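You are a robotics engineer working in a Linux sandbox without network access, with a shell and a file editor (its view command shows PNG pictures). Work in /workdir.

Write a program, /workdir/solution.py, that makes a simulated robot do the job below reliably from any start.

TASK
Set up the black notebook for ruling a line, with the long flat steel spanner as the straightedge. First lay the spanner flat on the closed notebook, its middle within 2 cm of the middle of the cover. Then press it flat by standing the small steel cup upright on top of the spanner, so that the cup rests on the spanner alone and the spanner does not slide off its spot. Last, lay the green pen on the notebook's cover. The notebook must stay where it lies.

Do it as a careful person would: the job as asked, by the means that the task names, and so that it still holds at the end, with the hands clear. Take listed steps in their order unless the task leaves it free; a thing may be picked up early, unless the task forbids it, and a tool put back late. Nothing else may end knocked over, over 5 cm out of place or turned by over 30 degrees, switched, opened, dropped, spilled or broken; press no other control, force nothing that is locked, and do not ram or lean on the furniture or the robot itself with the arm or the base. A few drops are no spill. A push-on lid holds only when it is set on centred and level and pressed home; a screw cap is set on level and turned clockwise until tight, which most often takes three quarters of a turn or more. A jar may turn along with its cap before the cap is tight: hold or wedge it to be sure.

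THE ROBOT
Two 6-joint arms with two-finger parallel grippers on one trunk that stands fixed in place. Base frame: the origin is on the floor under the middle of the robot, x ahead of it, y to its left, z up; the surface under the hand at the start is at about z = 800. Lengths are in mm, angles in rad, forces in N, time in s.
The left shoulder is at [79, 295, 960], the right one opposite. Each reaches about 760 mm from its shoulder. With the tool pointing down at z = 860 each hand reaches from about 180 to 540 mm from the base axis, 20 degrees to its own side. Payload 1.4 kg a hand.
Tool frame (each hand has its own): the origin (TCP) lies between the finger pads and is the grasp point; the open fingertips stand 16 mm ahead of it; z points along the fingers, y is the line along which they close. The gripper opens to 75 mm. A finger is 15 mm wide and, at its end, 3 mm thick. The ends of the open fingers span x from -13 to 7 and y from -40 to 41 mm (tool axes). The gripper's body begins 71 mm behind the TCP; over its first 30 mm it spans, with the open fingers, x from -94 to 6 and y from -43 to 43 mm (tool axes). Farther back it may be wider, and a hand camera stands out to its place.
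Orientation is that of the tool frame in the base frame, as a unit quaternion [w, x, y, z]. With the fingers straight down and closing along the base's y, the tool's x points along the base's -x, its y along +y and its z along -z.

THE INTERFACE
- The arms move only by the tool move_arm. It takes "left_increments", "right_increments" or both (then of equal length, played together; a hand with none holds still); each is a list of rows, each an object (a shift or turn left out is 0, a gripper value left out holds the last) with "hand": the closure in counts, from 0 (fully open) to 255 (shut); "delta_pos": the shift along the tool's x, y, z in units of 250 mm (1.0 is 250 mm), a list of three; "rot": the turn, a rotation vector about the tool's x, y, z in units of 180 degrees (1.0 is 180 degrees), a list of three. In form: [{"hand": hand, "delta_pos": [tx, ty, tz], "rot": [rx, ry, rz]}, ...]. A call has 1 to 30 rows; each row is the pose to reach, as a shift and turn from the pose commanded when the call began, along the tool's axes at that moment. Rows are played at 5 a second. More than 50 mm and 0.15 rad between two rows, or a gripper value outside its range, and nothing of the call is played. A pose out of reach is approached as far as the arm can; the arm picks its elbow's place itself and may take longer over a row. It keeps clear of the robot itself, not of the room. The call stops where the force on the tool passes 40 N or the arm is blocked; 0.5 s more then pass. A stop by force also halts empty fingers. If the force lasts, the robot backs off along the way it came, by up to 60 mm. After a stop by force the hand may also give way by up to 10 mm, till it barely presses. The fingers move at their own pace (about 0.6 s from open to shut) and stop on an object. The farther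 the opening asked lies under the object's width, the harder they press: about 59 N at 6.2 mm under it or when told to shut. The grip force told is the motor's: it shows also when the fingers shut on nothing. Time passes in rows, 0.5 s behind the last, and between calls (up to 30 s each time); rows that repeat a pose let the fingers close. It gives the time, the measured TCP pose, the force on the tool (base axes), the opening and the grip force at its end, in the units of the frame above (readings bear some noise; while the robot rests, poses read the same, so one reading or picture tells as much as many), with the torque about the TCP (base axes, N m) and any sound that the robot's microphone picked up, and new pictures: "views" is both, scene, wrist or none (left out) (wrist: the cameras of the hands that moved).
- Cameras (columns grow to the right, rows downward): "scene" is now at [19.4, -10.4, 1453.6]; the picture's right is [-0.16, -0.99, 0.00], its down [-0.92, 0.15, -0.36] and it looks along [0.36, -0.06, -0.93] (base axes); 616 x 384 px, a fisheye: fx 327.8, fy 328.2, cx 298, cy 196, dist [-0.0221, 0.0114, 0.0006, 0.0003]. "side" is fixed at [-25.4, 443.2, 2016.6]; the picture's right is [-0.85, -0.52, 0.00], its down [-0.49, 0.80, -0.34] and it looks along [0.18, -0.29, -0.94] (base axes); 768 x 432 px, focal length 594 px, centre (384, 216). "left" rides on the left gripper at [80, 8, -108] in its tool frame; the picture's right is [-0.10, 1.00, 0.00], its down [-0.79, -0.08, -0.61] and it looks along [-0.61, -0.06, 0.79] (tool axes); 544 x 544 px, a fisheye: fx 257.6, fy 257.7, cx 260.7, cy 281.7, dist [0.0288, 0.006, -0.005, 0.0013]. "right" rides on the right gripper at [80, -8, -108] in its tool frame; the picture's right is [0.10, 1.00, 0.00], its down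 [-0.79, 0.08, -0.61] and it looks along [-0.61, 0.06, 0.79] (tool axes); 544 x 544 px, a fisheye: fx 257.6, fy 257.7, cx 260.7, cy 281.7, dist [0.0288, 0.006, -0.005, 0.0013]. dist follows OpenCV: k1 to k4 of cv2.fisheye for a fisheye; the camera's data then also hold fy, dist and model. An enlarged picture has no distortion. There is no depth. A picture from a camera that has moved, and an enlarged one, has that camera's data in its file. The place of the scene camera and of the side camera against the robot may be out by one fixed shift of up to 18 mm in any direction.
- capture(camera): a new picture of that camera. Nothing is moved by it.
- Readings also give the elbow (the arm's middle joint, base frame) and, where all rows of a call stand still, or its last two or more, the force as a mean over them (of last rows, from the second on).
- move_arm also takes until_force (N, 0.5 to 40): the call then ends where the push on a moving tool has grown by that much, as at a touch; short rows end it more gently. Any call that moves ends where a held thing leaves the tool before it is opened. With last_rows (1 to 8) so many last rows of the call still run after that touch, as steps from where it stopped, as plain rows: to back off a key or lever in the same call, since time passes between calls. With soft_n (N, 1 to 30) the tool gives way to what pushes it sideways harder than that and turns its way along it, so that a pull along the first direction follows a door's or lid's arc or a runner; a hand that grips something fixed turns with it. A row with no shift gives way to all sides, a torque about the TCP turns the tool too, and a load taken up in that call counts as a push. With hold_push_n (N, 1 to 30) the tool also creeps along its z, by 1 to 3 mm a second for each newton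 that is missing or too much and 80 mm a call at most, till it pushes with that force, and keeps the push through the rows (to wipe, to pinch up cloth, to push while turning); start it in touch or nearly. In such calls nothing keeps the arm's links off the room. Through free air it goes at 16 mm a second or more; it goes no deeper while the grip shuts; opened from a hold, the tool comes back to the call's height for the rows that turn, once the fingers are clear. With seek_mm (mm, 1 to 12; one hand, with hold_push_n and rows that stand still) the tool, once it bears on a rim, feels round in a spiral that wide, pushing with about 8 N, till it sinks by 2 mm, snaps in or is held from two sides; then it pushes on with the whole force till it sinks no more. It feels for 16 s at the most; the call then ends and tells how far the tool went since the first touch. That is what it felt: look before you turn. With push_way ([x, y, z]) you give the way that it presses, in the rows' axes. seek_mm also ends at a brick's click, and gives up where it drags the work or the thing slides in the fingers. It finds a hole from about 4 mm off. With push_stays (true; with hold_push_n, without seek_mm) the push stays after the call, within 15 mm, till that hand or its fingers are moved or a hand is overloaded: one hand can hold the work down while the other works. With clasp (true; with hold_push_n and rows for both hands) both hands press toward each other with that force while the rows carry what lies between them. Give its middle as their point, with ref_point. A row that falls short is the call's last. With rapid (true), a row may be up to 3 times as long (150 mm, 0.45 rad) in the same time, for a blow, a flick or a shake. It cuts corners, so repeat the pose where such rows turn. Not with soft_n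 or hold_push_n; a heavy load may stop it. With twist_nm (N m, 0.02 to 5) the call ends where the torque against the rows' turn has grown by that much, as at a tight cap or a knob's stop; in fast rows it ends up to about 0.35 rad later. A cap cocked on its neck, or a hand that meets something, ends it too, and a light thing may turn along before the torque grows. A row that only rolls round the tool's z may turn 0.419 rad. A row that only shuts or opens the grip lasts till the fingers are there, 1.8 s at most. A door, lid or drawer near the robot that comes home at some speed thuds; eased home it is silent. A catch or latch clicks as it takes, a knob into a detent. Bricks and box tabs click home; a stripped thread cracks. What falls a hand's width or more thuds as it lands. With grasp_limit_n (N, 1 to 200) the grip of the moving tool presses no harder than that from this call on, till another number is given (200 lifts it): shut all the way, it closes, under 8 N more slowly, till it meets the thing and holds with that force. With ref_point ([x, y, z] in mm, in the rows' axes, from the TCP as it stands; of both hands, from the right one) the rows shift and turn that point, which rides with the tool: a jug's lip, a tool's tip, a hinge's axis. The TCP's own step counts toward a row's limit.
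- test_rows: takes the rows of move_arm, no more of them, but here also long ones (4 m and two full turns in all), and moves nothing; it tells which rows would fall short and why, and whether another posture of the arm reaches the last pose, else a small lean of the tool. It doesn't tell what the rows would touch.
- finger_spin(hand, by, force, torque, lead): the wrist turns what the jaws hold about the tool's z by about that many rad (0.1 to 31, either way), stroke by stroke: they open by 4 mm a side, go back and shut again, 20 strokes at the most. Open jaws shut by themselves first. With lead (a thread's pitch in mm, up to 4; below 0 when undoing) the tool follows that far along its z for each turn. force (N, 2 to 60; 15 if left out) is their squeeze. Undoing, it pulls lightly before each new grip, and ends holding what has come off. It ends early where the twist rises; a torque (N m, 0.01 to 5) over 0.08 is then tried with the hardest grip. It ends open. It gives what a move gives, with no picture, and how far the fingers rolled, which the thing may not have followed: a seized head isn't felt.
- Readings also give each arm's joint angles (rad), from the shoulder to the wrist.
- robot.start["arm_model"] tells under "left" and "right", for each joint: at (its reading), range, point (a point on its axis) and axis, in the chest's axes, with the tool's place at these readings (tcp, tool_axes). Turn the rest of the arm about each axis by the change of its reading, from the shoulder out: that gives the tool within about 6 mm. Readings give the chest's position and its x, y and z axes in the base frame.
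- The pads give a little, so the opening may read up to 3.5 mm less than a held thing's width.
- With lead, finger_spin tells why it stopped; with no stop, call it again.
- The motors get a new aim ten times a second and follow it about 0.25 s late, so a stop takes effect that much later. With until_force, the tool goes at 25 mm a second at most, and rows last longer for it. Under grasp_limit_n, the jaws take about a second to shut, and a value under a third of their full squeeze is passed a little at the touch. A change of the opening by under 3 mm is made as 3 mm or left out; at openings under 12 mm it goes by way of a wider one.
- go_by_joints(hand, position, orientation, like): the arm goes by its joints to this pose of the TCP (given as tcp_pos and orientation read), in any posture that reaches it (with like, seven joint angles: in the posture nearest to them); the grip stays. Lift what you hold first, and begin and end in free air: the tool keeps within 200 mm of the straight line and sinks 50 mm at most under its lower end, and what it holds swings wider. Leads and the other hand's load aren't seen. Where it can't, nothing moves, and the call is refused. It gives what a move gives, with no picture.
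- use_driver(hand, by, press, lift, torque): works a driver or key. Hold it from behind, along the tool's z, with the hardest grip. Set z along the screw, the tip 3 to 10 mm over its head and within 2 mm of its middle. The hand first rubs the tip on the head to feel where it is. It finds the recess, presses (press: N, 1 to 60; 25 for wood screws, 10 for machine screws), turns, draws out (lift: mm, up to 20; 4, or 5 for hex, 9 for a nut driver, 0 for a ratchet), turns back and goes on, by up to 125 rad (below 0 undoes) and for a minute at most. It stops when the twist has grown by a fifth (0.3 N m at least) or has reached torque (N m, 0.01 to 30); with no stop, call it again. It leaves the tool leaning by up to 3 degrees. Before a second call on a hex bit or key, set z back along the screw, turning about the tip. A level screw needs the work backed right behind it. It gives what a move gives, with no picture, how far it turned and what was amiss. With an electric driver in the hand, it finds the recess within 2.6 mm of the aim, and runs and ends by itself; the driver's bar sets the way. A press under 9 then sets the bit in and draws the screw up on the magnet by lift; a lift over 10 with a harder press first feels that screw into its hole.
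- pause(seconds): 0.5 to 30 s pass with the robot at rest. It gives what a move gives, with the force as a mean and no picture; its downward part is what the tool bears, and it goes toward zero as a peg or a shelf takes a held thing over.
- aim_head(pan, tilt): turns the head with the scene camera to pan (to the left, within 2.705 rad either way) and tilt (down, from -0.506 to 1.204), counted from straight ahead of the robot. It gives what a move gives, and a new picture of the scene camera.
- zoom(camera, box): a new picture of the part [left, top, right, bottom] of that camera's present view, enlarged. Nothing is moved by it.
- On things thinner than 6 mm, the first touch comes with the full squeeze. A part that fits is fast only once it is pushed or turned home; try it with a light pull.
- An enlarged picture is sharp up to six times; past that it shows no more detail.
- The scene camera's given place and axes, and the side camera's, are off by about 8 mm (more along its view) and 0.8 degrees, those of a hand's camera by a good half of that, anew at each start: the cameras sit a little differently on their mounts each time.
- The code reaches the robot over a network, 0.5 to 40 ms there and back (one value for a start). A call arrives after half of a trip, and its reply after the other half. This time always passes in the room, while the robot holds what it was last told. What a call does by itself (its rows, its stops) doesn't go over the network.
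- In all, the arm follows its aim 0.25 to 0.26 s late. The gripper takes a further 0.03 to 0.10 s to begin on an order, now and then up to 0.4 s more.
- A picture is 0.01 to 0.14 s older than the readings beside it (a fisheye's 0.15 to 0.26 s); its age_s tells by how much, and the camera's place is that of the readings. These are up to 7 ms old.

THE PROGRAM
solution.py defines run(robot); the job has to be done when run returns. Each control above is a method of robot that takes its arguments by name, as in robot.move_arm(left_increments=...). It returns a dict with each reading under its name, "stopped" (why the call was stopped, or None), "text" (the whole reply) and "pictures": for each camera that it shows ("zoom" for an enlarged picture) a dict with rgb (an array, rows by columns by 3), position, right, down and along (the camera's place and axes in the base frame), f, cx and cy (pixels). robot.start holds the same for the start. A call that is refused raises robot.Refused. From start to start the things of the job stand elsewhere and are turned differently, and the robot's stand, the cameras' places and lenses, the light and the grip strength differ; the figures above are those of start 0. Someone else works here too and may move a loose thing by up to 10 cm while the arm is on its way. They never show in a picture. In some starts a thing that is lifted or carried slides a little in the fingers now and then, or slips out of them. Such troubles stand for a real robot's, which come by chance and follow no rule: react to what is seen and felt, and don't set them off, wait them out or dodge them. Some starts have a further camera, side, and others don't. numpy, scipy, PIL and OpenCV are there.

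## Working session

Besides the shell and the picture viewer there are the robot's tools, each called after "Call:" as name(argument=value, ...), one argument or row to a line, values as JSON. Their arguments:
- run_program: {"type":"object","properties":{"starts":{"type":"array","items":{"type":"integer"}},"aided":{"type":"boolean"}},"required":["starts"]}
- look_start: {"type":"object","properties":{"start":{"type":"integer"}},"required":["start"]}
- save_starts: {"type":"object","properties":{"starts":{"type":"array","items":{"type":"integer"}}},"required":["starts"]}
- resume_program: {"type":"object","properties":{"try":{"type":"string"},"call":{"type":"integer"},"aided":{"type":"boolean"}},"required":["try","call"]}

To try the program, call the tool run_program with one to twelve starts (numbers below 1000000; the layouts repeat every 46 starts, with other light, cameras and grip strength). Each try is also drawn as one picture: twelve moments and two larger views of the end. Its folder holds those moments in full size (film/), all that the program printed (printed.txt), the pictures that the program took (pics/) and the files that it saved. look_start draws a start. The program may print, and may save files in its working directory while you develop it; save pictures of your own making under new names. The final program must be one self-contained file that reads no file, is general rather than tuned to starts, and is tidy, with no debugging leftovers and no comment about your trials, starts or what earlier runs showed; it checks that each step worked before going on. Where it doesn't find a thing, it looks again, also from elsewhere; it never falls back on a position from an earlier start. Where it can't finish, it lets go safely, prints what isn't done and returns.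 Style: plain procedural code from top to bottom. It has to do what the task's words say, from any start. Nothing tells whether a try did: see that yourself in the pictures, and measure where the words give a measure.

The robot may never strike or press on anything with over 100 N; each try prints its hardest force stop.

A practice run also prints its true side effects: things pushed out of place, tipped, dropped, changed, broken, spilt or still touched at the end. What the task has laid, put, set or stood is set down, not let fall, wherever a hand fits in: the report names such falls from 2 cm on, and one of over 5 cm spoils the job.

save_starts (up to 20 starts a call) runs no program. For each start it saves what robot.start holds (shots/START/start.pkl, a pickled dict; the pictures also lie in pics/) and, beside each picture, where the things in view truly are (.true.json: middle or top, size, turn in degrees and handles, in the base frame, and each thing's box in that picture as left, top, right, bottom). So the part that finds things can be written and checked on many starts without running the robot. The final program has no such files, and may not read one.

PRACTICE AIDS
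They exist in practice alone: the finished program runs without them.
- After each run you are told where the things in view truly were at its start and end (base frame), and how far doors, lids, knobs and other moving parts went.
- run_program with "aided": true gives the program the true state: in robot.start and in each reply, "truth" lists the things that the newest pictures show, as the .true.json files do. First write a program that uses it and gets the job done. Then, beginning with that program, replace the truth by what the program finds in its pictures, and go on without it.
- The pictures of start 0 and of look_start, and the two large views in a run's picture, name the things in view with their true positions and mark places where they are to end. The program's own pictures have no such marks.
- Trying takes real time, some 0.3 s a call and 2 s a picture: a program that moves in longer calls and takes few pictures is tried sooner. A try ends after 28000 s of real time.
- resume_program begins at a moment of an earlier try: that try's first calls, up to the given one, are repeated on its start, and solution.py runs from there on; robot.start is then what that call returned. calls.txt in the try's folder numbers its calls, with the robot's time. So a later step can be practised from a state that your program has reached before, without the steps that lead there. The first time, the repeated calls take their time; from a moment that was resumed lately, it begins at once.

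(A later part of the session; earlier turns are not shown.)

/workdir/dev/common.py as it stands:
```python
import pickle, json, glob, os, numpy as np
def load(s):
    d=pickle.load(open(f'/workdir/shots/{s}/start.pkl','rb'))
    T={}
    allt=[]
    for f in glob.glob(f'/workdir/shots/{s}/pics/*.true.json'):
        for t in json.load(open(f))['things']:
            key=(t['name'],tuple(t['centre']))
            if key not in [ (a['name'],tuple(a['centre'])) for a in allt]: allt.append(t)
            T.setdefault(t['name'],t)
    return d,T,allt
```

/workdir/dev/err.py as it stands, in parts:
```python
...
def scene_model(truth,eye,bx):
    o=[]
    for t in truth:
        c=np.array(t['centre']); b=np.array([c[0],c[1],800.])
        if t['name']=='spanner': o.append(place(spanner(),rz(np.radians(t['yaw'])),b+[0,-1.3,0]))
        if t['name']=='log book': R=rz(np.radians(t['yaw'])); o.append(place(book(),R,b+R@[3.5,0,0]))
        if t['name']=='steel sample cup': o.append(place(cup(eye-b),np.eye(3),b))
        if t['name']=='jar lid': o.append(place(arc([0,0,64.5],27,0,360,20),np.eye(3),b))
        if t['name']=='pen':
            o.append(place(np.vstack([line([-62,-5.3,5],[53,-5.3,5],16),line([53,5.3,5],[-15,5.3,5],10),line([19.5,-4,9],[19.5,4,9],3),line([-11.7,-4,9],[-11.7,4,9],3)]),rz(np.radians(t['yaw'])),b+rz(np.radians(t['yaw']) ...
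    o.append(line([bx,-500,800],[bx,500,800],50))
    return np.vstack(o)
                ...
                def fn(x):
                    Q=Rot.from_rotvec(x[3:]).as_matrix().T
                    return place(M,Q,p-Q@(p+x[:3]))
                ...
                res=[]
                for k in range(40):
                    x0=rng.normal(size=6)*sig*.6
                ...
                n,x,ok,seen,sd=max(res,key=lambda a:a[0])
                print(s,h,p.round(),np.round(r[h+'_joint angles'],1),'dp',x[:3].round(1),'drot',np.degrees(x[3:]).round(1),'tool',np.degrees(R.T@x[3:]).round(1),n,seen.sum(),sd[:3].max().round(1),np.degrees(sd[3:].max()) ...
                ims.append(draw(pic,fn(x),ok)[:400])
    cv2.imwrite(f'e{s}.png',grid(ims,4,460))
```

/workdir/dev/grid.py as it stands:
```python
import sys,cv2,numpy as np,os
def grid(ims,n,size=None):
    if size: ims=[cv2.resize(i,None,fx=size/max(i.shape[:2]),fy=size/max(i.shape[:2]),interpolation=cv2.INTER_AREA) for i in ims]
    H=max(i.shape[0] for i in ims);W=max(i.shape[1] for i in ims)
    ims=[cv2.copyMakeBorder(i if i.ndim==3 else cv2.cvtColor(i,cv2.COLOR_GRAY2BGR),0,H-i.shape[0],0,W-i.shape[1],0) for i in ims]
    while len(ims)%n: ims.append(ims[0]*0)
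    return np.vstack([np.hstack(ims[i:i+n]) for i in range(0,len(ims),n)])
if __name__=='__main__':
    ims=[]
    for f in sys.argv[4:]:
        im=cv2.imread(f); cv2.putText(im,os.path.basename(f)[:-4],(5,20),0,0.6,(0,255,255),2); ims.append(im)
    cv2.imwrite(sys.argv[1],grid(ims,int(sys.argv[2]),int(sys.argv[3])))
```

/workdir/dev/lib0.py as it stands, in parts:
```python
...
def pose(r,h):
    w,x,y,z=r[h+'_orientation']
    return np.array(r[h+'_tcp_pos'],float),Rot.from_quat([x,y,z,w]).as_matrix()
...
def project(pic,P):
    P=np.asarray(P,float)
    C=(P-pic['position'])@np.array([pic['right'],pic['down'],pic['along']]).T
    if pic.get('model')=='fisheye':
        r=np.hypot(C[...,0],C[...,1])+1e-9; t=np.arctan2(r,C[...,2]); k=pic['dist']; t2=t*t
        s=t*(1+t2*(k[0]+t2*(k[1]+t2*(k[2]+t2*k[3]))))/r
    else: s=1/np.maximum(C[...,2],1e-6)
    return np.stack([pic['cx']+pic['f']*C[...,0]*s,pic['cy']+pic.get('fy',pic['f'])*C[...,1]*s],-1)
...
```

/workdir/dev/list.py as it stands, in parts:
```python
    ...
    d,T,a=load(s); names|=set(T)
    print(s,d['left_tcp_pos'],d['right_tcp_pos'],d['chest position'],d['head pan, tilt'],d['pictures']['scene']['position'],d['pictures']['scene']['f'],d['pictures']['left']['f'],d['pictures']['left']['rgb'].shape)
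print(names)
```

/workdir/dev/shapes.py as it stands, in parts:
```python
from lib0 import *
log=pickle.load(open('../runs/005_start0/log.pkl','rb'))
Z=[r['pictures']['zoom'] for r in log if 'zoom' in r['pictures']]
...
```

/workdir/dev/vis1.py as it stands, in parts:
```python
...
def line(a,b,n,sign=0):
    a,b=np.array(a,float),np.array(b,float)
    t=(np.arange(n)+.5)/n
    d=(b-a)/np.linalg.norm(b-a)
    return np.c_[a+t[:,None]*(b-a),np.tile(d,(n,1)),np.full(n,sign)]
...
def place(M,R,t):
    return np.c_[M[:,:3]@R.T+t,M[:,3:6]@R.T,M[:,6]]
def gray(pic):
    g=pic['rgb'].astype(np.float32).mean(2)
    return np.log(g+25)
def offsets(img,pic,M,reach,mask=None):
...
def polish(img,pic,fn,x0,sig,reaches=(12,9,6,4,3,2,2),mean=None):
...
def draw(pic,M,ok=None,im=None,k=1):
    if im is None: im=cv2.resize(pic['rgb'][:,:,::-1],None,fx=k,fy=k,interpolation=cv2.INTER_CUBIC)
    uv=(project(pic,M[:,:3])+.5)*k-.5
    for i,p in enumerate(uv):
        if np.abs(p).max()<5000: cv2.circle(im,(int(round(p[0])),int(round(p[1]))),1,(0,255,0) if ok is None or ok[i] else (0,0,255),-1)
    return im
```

View /workdir/dev/e4.png

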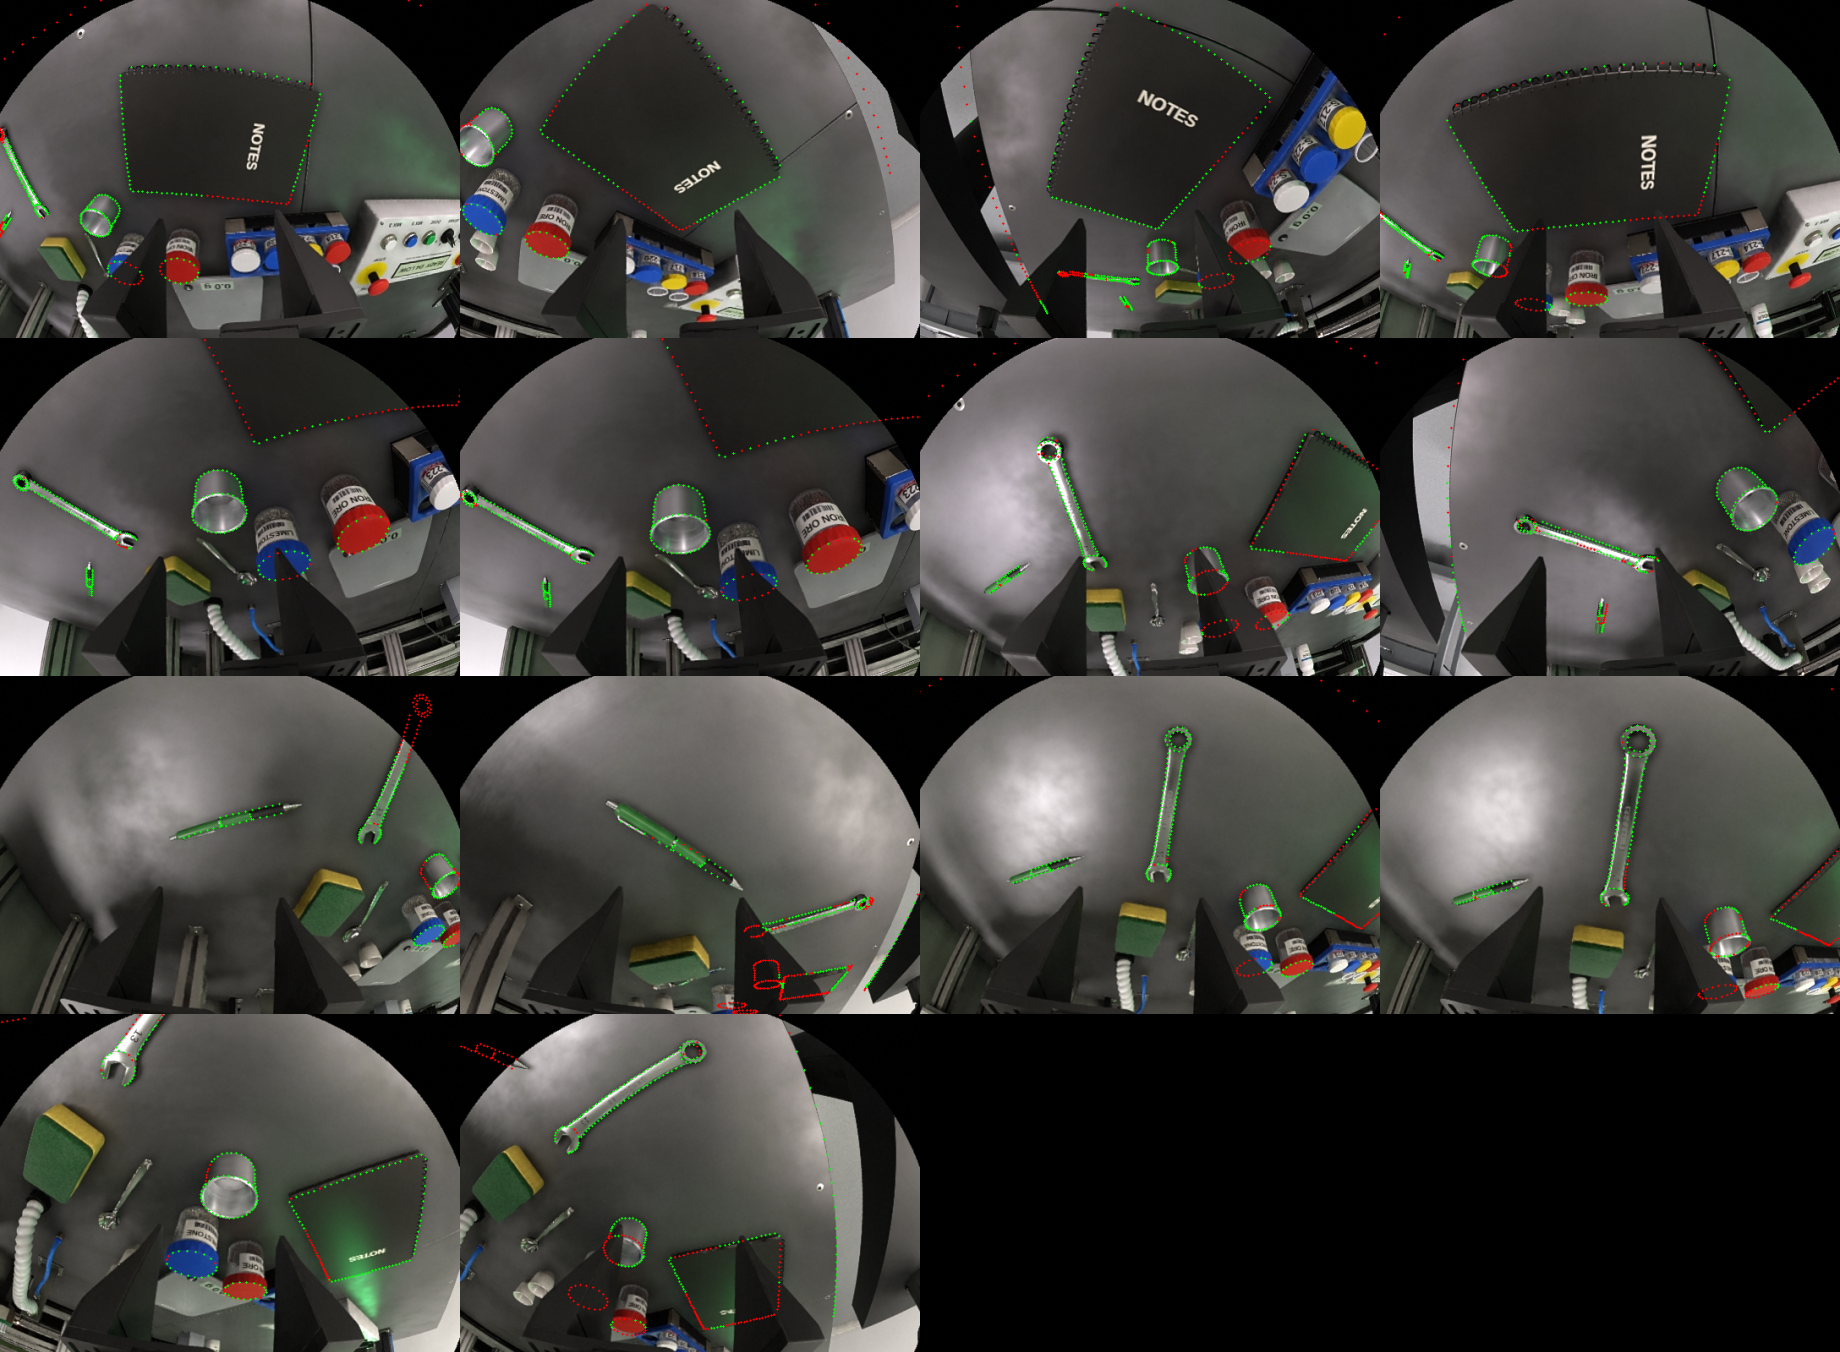

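```bash
cd /workdir/dev; cat > kin.py <<'E'
import numpy as np
from scipy.spatial.transform import Rotation as Rot
J=[0,1,3,4,5,6]
def fk(m,q):
    R=np.eye(3);t=np.zeros(3);ax=[];pt=[]
    for j in J:
        a=np.array(m['axis'][j]);p=np.array(m['point'][j])
        ax.append(R@a);pt.append(R@p+t)
        Q=Rot.from_rotvec(a*(q[j]-m['at'][j])).as_matrix()
        t=R@(p-Q@p)+t;R=R@Q
    tcp=R@m['tcp']+t
    ax=np.array(ax);pt=np.array(pt)
    return tcp+[0,0,960],R@np.array(m['tool_axes']).T,np.vstack([np.cross(ax,tcp-pt).T,ax.T])
E
python3 - <<'E'
import re
s=open('err.py').read()
s=s.replace("ims.append(draw(pic,fn(x),ok)[:400])","out.append((s,h,r[h+'_joint angles'],p,R,x,n/seen.sum(),log[0]['arm_model'][h]))").replace("    cv2.imwrite(f'e{s}.png',grid(ims,4,460))","pickle.dump(out,open('err.pkl','wb'))").replace("rng=np","out=[]\nrng=np").replace("                print(s,h","                #print(s,h").replace("range(40)","range(100)")
open('err2.py','w').write(s)
E
python3 err2.py 1 4 10; cat > fitj.py <<'E'
import pickle
from kin import *
np.set_printoptions(suppress=True,linewidth=200)
out=pickle.load(open('err.pkl','rb'))
for s in ('1','4','10'):
  for h in ('left','right'):
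    D=[o for o in out if o[0]==s and o[1]==h]
    A=[];b=[]
    for _,_,q,p,R,x,f,m in D:
        pf,Rf,Jm=fk(m,q)
        C=np.zeros((6,6));C[:3,:3]=R;C[3:,3:]=R
        A.append(np.c_[Jm*np.radians(1.5),C*np.r_[[3]*3,[np.radians(.4)]*3],np.eye(6)[:,:3]*2]);b.append(x)
    W=np.tile(1/np.r_[[2.]*3,[np.radians(.6)]*3],len(D))
    A=np.vstack(A);b=np.concatenate(b);w=np.ones(len(b))
    for it in range(8):
        Aw=A*(W*w)[:,None]
        th=np.linalg.solve(Aw.T@Aw+np.eye(A.shape[1]),Aw.T@(b*W*w))
        r=(b-A@th).reshape(-1,6); w=np.repeat(1/np.sqrt(1+((r*W[:6])**2).mean(1)),6)
    print(s,h,'joints',(th[:6]*1.5).round(1),'cam',(th[6:9]*3).round(1),(th[9:12]*.4).round(1),'base',(th[12:]*2).round(1),'fkerr',(pf-p).round(1))
    for ri,d in zip(r,D): print('    ',ri[:3].round(1),np.degrees(ri[3:]).round(1),round(d[6],2))
E
python3 fitj.py
```

```text
1 left joints [-0.6  0.3 -0.8  2.5 -1.  -2.4] cam [ 7.4  0.4 -6.9] [-0.1  0.1  0.2] base [1.8 0.3 1.4] fkerr [ 0.2  0.1 -0. ]
     [ 1.7 -2.9  3.3] [-0.1 -0.  -0.1] 0.92
     [ 0.6 -5.   0.3] [ 0.1  0.  -0.3] 0.87
     [ 3.2  0.9 -0.3] [-0.6 -0.  -0.2] 0.7
     [-0.1  0.7  1.3] [-0.1  0.3 -0.1] 0.86
     [-1.   5.4 -0.1] [ 0.2  0.3 -0.4] 0.85
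     [-0.7  6.1 -1. ] [-0.2 -0.1 -0.4] 0.76
     [ 0.1 -0.4 -1. ] [ 0.5 -0.  -0. ] 0.71
     [-1.8 -3.5 -0.3] [1.2 0.2 1.2] 0.55
1 right joints [-1.6  0.  -0.1  0.4 -2.1  0.3] cam [-0.3 -0.7 -0.3] [-0.4  0.2  0. ] base [-0.4 -1.9 -0.1] fkerr [ 0.3 -0.5 -0.3]
     [-0.5 -1.1  0.4] [0.8 0.3 0.4] 0.85
     [ 1.  -4.9  8.4] [-0.8  0.4  0.4] 0.63
     [ 1.7 -0.7 -1.1] [ 0.2  0.2 -0. ] 0.82
     [ 1.7 -0.4 -1.3] [ 0.2 -0.   0.2] 0.87
     [-5.4 -0.9 -0.1] [ 0.5 -0.3 -0.1] 0.75
     [-6.4  8.4  0.4] [-1.  -0.9 -2.1] 0.67
4 left joints [-0.7  0.7 -0.4  0.9 -0.7 -1.4] cam [-1.8  1.2 -0.6] [0.3 0.1 0.1] base [2.4 0.5 0.2] fkerr [ 0.   0.  -0.3]
     [ 0.9 -1.1 -0.1] [ 0.1 -0.2 -0. ] 0.86
     [ 0.5 -0.8 -1.1] [ 0.2 -0.8 -0.3] 0.78
     [ 3.8 -1.4 -3.3] [-0.6  1.6 -0.3] 0.68
     [ 1.1 -0.8 -0.6] [-0.  -0.2  0. ] 0.77
     [-0.8  1.1  0.7] [0.3 0.1 0.1] 0.85
     [-0.4  1.4  0. ] [ 0.2  0.1 -0.1] 0.85
     [4.5 3.3 4.7] [ 0.   2.5 -0.5] 0.65
     [-1.5  1.7  4.8] [ 0.8  1.9 -0. ] 0.81
4 right joints [-1.2  1.1  0.1  1.7  1.6  0.3] cam [-3.3  0.3 -0.4] [0.1 0.3 0. ] base [1.3 0.5 0.6] fkerr [ 0.1 -0.4 -0.8]
     [ 2.4 10.5  0.4] [-1.8 -0.3 -0.9] 0.92
     [-6.3  2.2  6. ] [ 1.1 -4.6 -3.7] 0.54
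     [-0.8 -2.4  0.9] [ 0.3 -0.6  0.6] 0.62
     [ 6.8 -0.   0.9] [-0.   2.3  0.8] 0.65
     [ 0.2  3.3 -4.2] [-1.9  0.5 -1.5] 0.8
     [ 3.7 -1.9  3.2] [-1.5  2.8 -0.6] 0.64
10 left joints [ 1.2 -0.6  0.6 -1.9  2.  -2.3] cam [5.9 0.7 0.7] [-0.1  0.1  0.2] base [-2.2 -1.6 -0.8] fkerr [ 0.5 -0.3  0.5]
     [-2.9  0.3  0.5] [-0.7 -0.2  0.2] 0.9
     [-2.  -2.3  0.4] [-0.2 -0.2 -0.5] 0.85
     [-0.6 -2.1  1.2] [ 0.6 -0.6  0.1] 0.71
     [-1.3 -1.1  0.4] [-0.2 -0.2  0.1] 0.68
     [ 1.   2.5 -0. ] [0.5 0.1 0.3] 0.83
     [ 0.6  2.1 -0.3] [ 0.5 -0.1  0.2] 0.81
     [ 1.1 -1.  -0.9] [-0.6 -0.2 -0.3] 0.83
     [ 0.9 -1.2 -2.8] [ 0.4 -0.9 -0.3] 0.79
10 right joints [-0.4 -0.5 -0.1  0.8 -0.6  0.7] cam [ 0.4  1.2 -2.1] [-0.2  0.1  0. ] base [-0.3 -0.4  0.7] fkerr [0.4 0.3 0.5]
     [ 0.2  0.9 -0.5] [ 0.4 -0.8 -0.2] 0.87
     [-2.2 -2.6  6.9] [-0.6  0.9  0.8] 0.61
     [ 0.7 -0.6  0.4] [ 0.4 -0.   0. ] 0.85
     [ 0.3 -0.   0.3] [ 0.4 -0.   0.1] 0.88
     [-2.  -0.  -0.9] [-0.5 -0.2 -0.3] 0.91
     [ 0.8  0.2 -0.8] [-0.7  0.2  0. ] 0.79
```

```bash
cd /workdir/dev; cat > fing.py <<'E'
from vis1 import *
from lib0 import *
from common import load
def toolpic(r,h,pic):
    p,R=pose(r,h); q=dict(pic)
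    q['position']=R.T@(pic['position']-p)
    for k in ('right','down','along'): q[k]=R.T@pic[k]
    return q
if __name__=='__main__':
    log=pickle.load(open('../runs/005_start0/log.pkl','rb'))
    ims=[]
    r=[r for r in log if 'right' in r['pictures']][0]
    pic=toolpic(r,'right',r['pictures']['right']); print(pic['position'],pic['right'],pic['along'])
    k=3
    g=(255*(pic['rgb']/255.)**.55).astype(np.uint8); pic['rgb']=g
    M=np.vstack([line([6.5,s*37.5,16],[6.5,s*37.5,-71],15) for s in (1,-1)]+[line([-3,s*37.5,16],[-90,s*37.5,-71],15) for s in (1,-1)])
    im=draw(pic,M,k=k)[220*k:450*k,50*k:470*k]
    for u in range(60,470,20): cv2.putText(im,str(u),((u-50)*k,12),0,.4,(0,255,255))
    for v in range(240,450,20): cv2.putText(im,str(v),(0,(v-220)*k),0,.4,(0,255,255))
    ims.append(im)
    # side view of the left finger from the right camera
    r=[r for r in log if 'zoom' in r['pictures']][-1]
    rr=[r for r in log if 'left_tcp_pos' in r and 'left' in r['pictures']][0]
    z=toolpic(rr,'left',r['pictures']['zoom'])
    X,Z=np.meshgrid(np.arange(-130,60,.3),np.arange(-100,40,.3))
    m=project(z,np.stack([X,X*0-37.5,Z],-1)).astype(np.float32)
    o=cv2.remap((255*(z['rgb']/255.)**.55).astype(np.uint8),m[...,0],m[...,1],1)[:,:,::-1].copy()
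    for x in range(-120,60,10):
        cv2.putText(o,str(x),(int((x+130)/.3)-8,10),0,.3,(0,255,255))
        for zz in range(-90,40,10): cv2.circle(o,(int((x+130)/.3),int((zz+100)/.3)),1,(0,0,255),-1); cv2.putText(o,str(zz),(0,int((zz+100)/.3)),0,.3,(0,255,255))
    from grid import grid
    cv2.imwrite('g.png',np.vstack([im,cv2.copyMakeBorder(o,0,0,0,im.shape[1]-o.shape[1],0)]))
    log=pickle.load(open('../runs/006_start1/log.pkl','rb'))
    for r in log:
        if 'left_tcp_pos' in r: print(r['time'],r['left_tcp_pos'],[t['centre'] for t in r.get('truth',[]) if t['name']=='steel sample cup'])
E
python3 fing.py
```

```text
[  79.53269437   -7.84163864 -107.0511991 ] [ 9.86621678e-02  9.95164474e-01 -1.88247929e-04] [-0.60718761  0.06034708  0.7921424 ]
0.0 [271.7, 34.7, 997.6] [[441.0, -68.0, 820.0]]
3.4 [250.6, 481.9, 999.9] [[441.0, -68.0, 820.0]]
5.3 [250.6, 481.9, 1000.0] [[441.0, -68.0, 820.0]]
6.5 [250.6, 481.9, 1000.0] [[441.0, -68.0, 820.0]]
9.8 [456.6, 127.1, 953.4] [[441.0, -68.0, 820.0]]
11.5 [437.0, 125.8, 915.9] [[441.0, -68.0, 820.0]]
15.7 [434.9, 124.5, 921.9] [[441.0, -68.0, 820.0]]
18.2 [436.1, 126.5, 878.1] [[441.0, -68.0, 820.0]]
20.2 [421.5, -69.2, 912.1] [[441.0, -68.0, 820.0]]
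21.1 [423.1, -70.3, 887.9] [[491.0, -105.0, 820.0]]
23.3 [352.3, -29.8, 894.7] [[505.0, -115.0, 820.0]]
25.8 [349.2, -30.4, 895.1] [[505.0, -115.0, 820.0]]
29.8 [250.3, 476.6, 1000.7] [[505.0, -115.0, 820.0]]
31.9 [250.3, 476.7, 1000.7] [[505.0, -115.0, 820.0]]
34.5 [250.4, 476.8, 1000.8] [[505.0, -115.0, 820.0]]
37.0 [250.4, 476.9, 1000.8] [[505.0, -115.0, 820.0]]
38.2 [250.5, 476.9, 1000.9] [[505.0, -115.0, 820.0]]
40.0 [250.5, 477.0, 1000.9] [[505.0, -115.0, 820.0]]
41.7 [250.5, 477.0, 1000.9] [[505.0, -115.0, 820.0]]
```

View /workdir/dev/g.png

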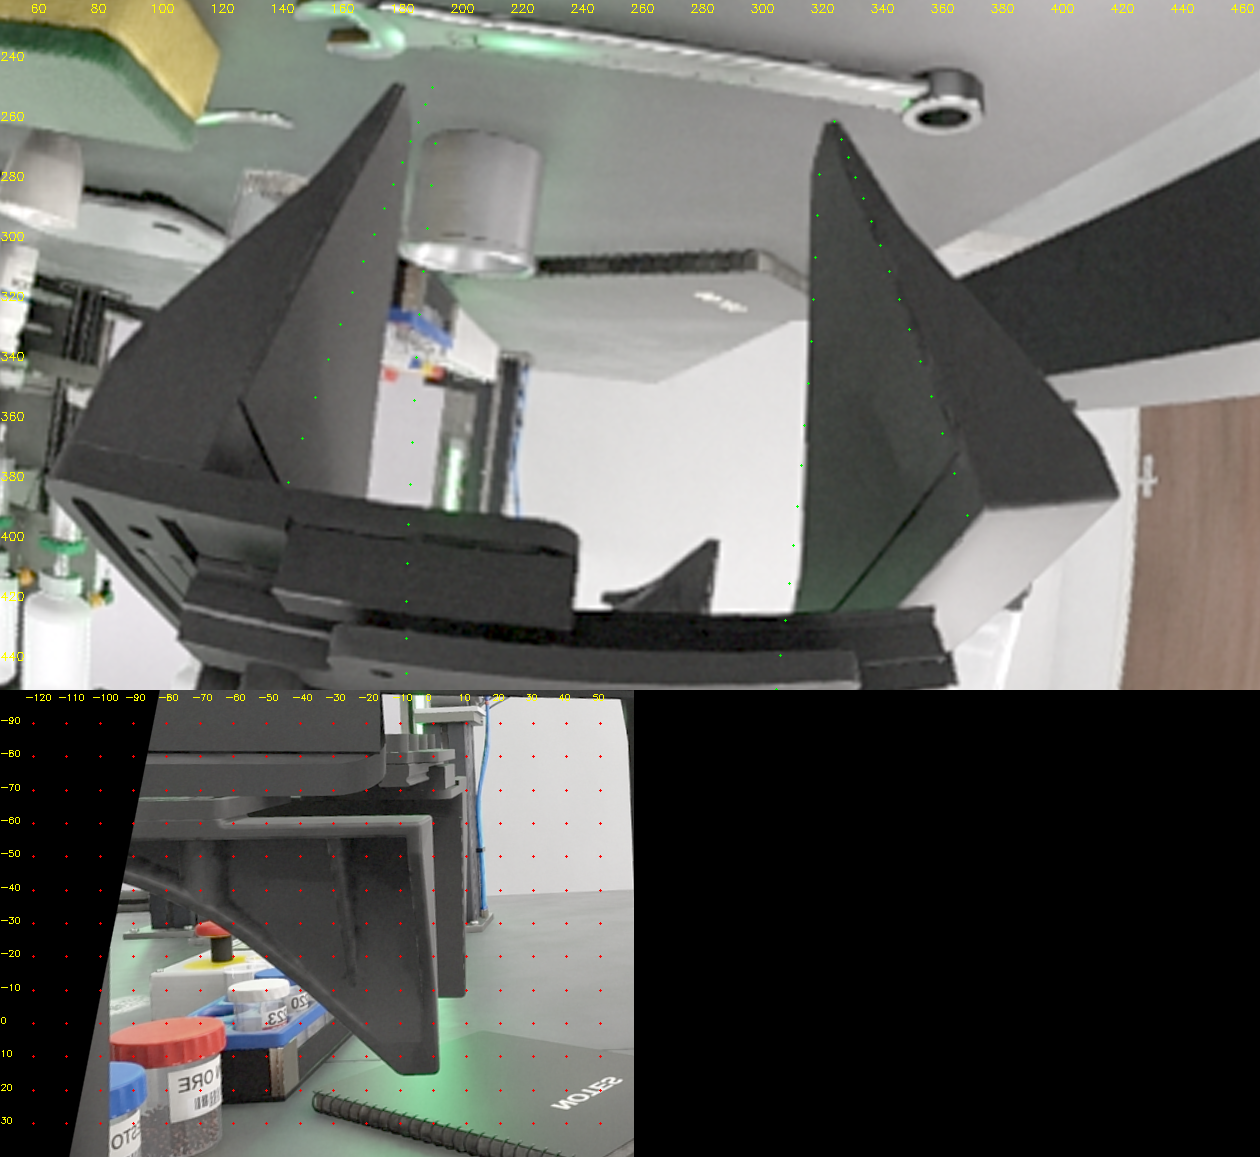

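```bash
cd /workdir/dev; cat > fing2.py <<'E'
from vis1 import *
from fing import toolpic
from common import load
from grid import grid
from scipy.optimize import least_squares
np.set_printoptions(suppress=True,linewidth=200,precision=2)
Z=[16,4,-8,-20,-32,-44]
def fingers(m,w=75):
    th=m[:6];fx=m[6:11];x0,y0,zt=m[11:14]
    o=[]
    for s in (1,-1):
        y=w/2+y0
        z=[zt]+Z[1:]
        for i in range(5):
            o.append(line([x0,s*(y+th[i]),z[i]],[x0,s*(y+th[i+1]),z[i+1]],4,s)) 
        for i in range(4):
            o.append(line([fx[i],s*y,z[i]],[fx[i+1],s*y,z[i+1]],4,-s))
        o.append(line([x0,s*y,5],[x0,s*y,-40],10))
        o.append(line([x0,s*y,zt],[x0,s*(y+2),zt],2,s))
    return np.vstack(o)
def mounted(M,x,pic):
    Q=Rot.from_rotvec(x[3:]).as_matrix().T; c=pic['position']
    return place(M,Q,c-Q@(c+x[:3]))
m=np.array([2.5,4,6.5,10,13.5,16.5,-5,-15,-26,-38,-52,6.5,1,16.])
pics=[]
for s in range(60):
    d,T,a=load(s)
    for h in ('left','right'):
        pic=toolpic(d,h,d['pictures'][h]); img=cv2.GaussianBlur(gray(pic),(0,0),.7); pics.append((s,h,pic,img))
sig=np.array([3,3,3,.006,.006,.006])
X=np.zeros((len(pics),6)); rng=np.random.default_rng(0)
for it in range(5):
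    obs=[];sc=[]
    for i,(s,h,pic,img) in enumerate(pics):
        fn=lambda x: mounted(fingers_m,x,pic)
        fingers_m=fingers(m)
        res=[polish(img,pic,fn,x0,sig,(10,6,4,3),mean=np.zeros(6)) for x0 in ([X[i]]+[rng.normal(size=6)*sig for _ in range(3)])]
        x,ok,seen,sd=max(res,key=lambda a:a[1].sum()); X[i]=x; sc.append(ok.mean())
        uv,n,d,g,seen=offsets(img,pic,fn(x),4)
        obs.append((uv+n*d[:,None],n,np.clip(g/.15,0,1)))
    mean=np.array([np.median(X[k::2],0) for k in (0,1)])
    print('mean',mean,'sd',X.std(0),'score',np.mean(sc),np.min(sc))
    mm=mean.mean(0)
    def res(m):
        M=fingers(m)
        return np.concatenate([((t-project(p[2],mounted(M,x-mm,p[2])[:,:3]))*n).sum(1)*w for (t,n,w),p,x in zip(obs,pics,X)])
    m=least_squares(res,m,loss='cauchy',f_scale=1,max_nfev=8).x; X-=mm
    print(m)
ims=[]
for i in list(np.argsort(sc)[:4])+[0,1,2,3]:
    s,h,pic,img=pics[i]; q=dict(pic); q['rgb']=(255*(pic['rgb']/255.)**.55).astype(np.uint8)
    ims.append(draw(q,mounted(fingers(m),X[i],pic),k=2)[460:800,160:860])
cv2.imwrite('g.png',grid(ims,2))
E
time python3 fing2.py
```

```text
mean [[-0.67  1.33 -0.5   0.    0.   -0.  ]
 [ 0.26  1.28 -0.66  0.    0.   -0.  ]] sd [3.11 2.74 3.17 0.   0.   0.  ] score 0.650173611111111 0.3541666666666667
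[  2.29   4.65   6.63  10.98  16.18  20.16  -5.41 -17.39 -24.34 -41.94 -50.27   6.06   1.65  16.49]
mean [[ 0.39  1.32 -1.29  0.    0.   -0.  ]
 [ 1.43  1.05 -1.54 -0.    0.   -0.  ]] sd [3.37 2.86 2.94 0.   0.   0.  ] score 0.6933159722222222 0.4270833333333333
[  2.39   5.08   7.16  12.13  17.12  21.89  -7.81 -20.09 -27.96 -44.52 -51.96   4.9    2.26  18.39]
mean [[ 0.52  1.56 -0.96  0.    0.   -0.  ]
 [ 1.5   0.94 -1.02 -0.    0.   -0.  ]] sd [3.5  2.9  2.99 0.   0.   0.  ] score 0.6935763888888888 0.4270833333333333
[  2.54   5.47   7.86  13.06  18.02  22.95  -8.79 -23.3  -30.53 -48.66 -55.3    3.63   2.99  20.52]
mean [[ 0.66  1.66 -1.12  0.    0.   -0.  ]
 [ 1.73  0.79 -1.08 -0.    0.    0.  ]] sd [3.59 2.96 2.84 0.   0.   0.  ] score 0.6657986111111112 0.5
[  2.57   5.81   8.55  13.92  18.83  23.77 -11.51 -26.56 -34.31 -51.17 -58.07   2.37   3.64  22.67]
mean [[ 0.63  1.78 -0.83 -0.    0.   -0.  ]
 [ 1.6   0.68 -0.71 -0.    0.    0.  ]] sd [3.66 2.99 3.   0.   0.   0.  ] score 0.6792534722222222 0.4895833333333333
[  2.59   6.07   9.22  14.6   19.55  24.41 -13.29 -29.98 -37.26 -55.   -61.25   1.11   4.38  24.71]
real	0m21.050s
user	0m23.947s
sys	0m0.472s
```

View /workdir/dev/g.png

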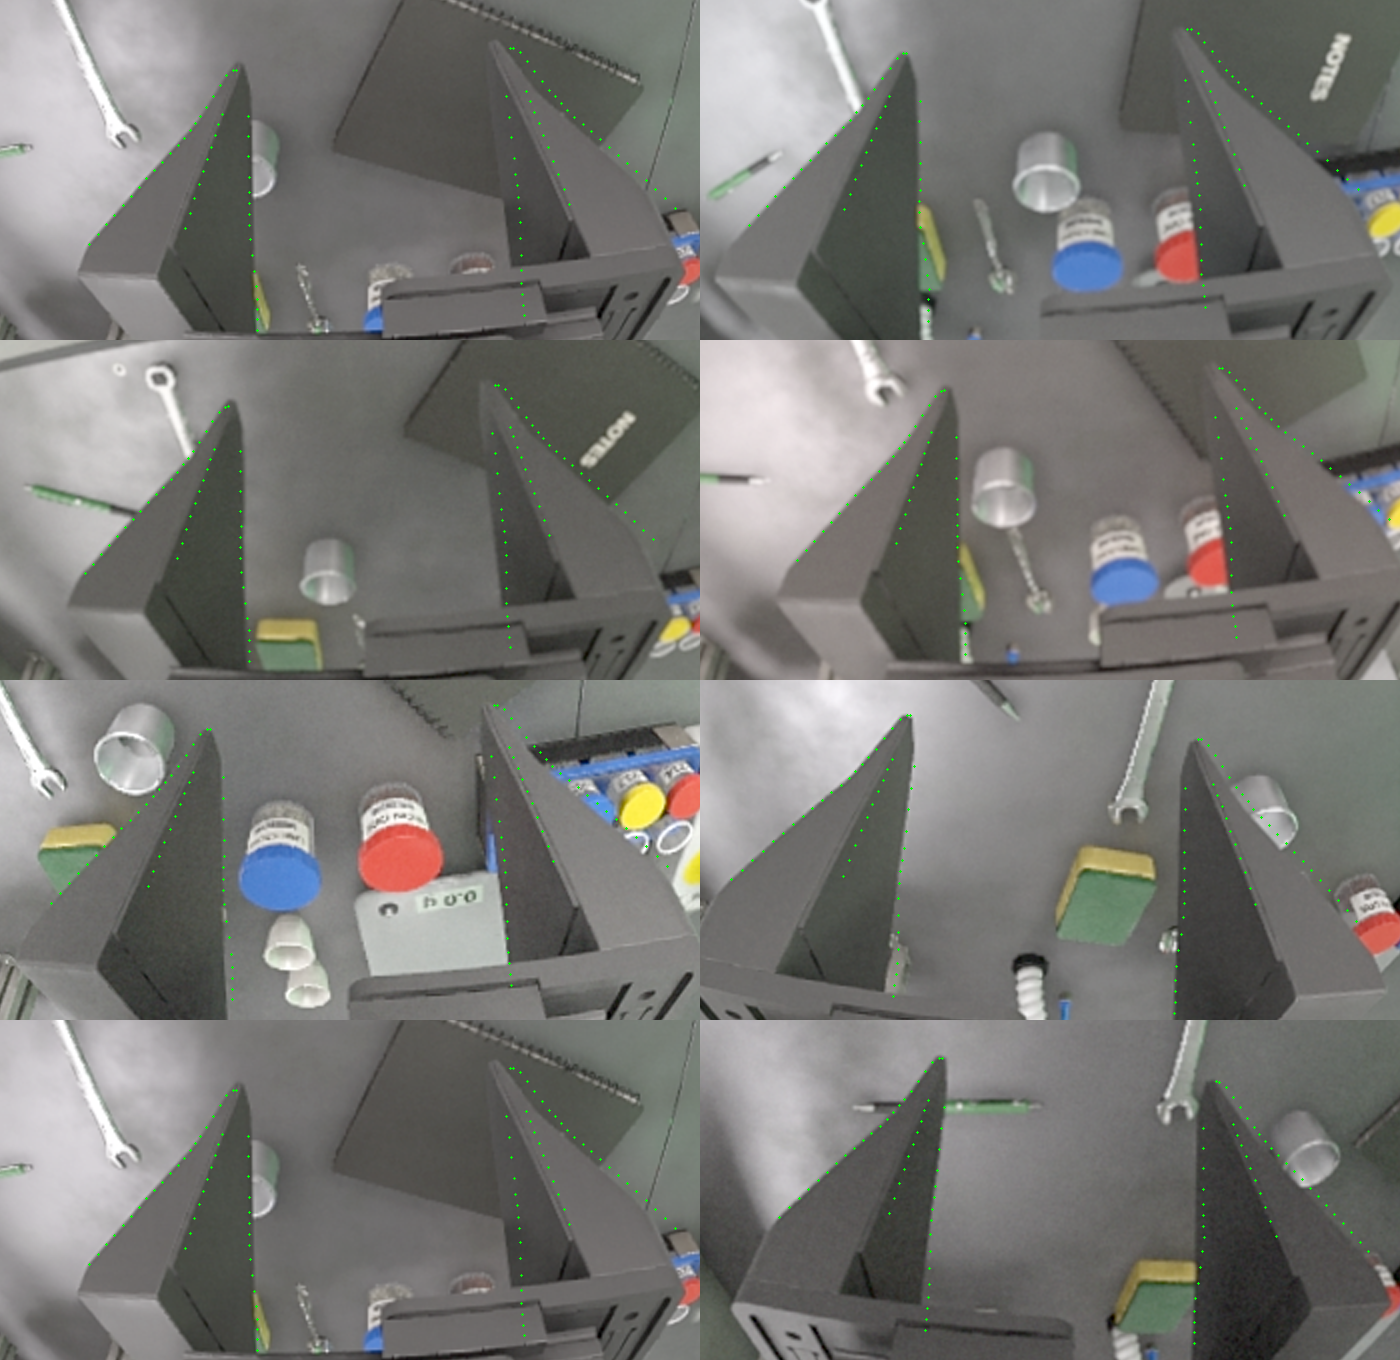

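```bash
cd /workdir/dev; python3 - <<'E'
s=open('fing2.py').read()
s=s.replace("th=m[:6];fx=m[6:11];x0,y0,zt=m[11:14]","th=m[:6];fx=m[6:11];x0,y0,zt=6.5,m[11],16")
s=s.replace("m=np.array([2.5,4,6.5,10,13.5,16.5,-5,-15,-26,-38,-52,6.5,1,16.])","m=np.array([2.,3,5,8.5,12.5,16,-5,-15,-26,-38,-50,1.5])")
s=s.replace("z[i+1]],4,s)) ","z[i+1]],4,0)) ").replace("range(3)])]","range(8)])]")
s=s.replace("mm=mean.mean(0)","mm=mean.mean(0)*0")
s=s.replace("mounted(M,x-mm,p[2])[:,:3]))*n).sum(1)*w for (t,n,w),p,x in zip(obs,pics,X)])","mounted(M,x-mm,p[2])[:,:3]))*n).sum(1)*w for (t,n,w),p,x in zip(obs,pics,X)])")
s=s.replace("for it in range(5)","for it in range(4)").replace("(10,6,4,3)","(10,6,4,3,2)")
s+="\nfor k in (0,1): print(np.median([np.where(o[2]>.5,((o[0]-project(p[2],mounted(fingers(m),x,p[2])[:,:3]))*o[1]).sum(1),0) for o,p,x in list(zip(obs,pics,X))[k::2]],0).reshape(2,-1).round(1))\n"
open('fing2.py','w').write(s)
E
time python3 fing2.py
```

```text
mean [[-0.38  1.15 -2.65  0.    0.   -0.  ]
 [ 0.43  1.26 -2.61  0.    0.   -0.  ]] sd [3.47 2.84 2.47 0.   0.   0.  ] score 0.6784722222222221 0.3645833333333333
[  0.97   3.25   5.1    8.83  13.98  18.62  -6.83 -18.6  -27.28 -34.17 -41.69   1.29]
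mean [[-0.5   1.34 -2.02 -0.    0.   -0.  ]
 [ 0.17  1.28 -2.42 -0.    0.   -0.  ]] sd [3.68 2.85 3.52 0.   0.   0.  ] score 0.8510416666666667 0.5729166666666666
[  0.74   3.36   5.15   8.99  14.23  19.12  -7.48 -18.67 -26.82 -34.61 -42.25   1.21]
mean [[-0.56  1.3  -1.35 -0.    0.   -0.  ]
 [ 0.06  1.27 -1.86 -0.    0.   -0.  ]] sd [3.67 2.85 3.56 0.   0.   0.  ] score 0.8591145833333333 0.5520833333333334
[  0.75   3.41   5.21   9.17  14.39  19.32  -7.76 -18.99 -27.07 -34.89 -42.5    1.16]
mean [[-0.64  1.31 -0.96 -0.    0.   -0.  ]
 [-0.05  1.28 -1.43 -0.    0.   -0.  ]] sd [3.69 2.85 3.59 0.   0.   0.  ] score 0.8663194444444445 0.5729166666666666
[  0.84   3.44   5.24   9.3   14.5   19.44  -8.18 -19.38 -27.31 -35.24 -42.79   1.15]
[[ 0.   0.2  0.   0.   0.   0.   0.   0.5  0.  -0.1 -0.1  0.   0.3  0.   0.   0.   0.   0.   0.   0.   0.   0.   0.   0.  -0.4 -0.4 -0.4 -0.4  0.  -0.4 -0.2  0.1  0.1  0.1  0.1  0.1 -2.  -2.  -1.5
  -1.  -0.7  0.   0.5  1.   1.5  2.5  0.   0. ]
 [ 0.1  0.1  0.   0.   0.   0.   0.   0.   0.   0.6  0.1  0.1 -0.4  0.1  0.1  0.1  0.1  0.1  0.1  0.1 -0.2 -0.2 -0.2 -0.2 -0.2 -0.2 -0.2 -0.1 -0.1 -0.2 -0.2 -0.2 -0.2 -0.2  0.3  0.3  2.   1.5  1.5
   1.   0.5 -0.  -0.5 -1.  -1.5 -2.   1.5  1.5]]
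[[-0.1 -0.1 -0.  -0.  -0.  -0.  -0.  -0.  -0.  -0.1 -0.1  0.   0.   0.   0.   0.   0.   0.   0.   0.   0.2  0.2  0.2  0.2  0.2  0.2  0.1  0.1  0.1  0.1  0.2 -0.3 -0.3 -0.3 -0.3 -0.3 -2.  -1.5 -1.5
  -1.  -0.5  0.   0.5  1.   1.5  2.  -1.5 -1.5]
 [ 0.1  0.1  0.   0.   0.   0.   0.   0.   0.   0.6  0.1  0.2 -0.3  0.2  0.2  0.1  0.2  0.2  0.2  0.2 -0.1  0.4  0.1  0.4  0.4 -0.1 -0.1 -0.1 -0.1 -0.1 -0.1 -0.1 -0.1 -0.1 -0.1 -0.1 -4.   1.5  1.
   1.   0.5 -0.  -0.5 -1.  -1.5 -2.5  1.5  1.5]]
real	0m35.842s
user	0m37.750s
sys	0m0.204s
```

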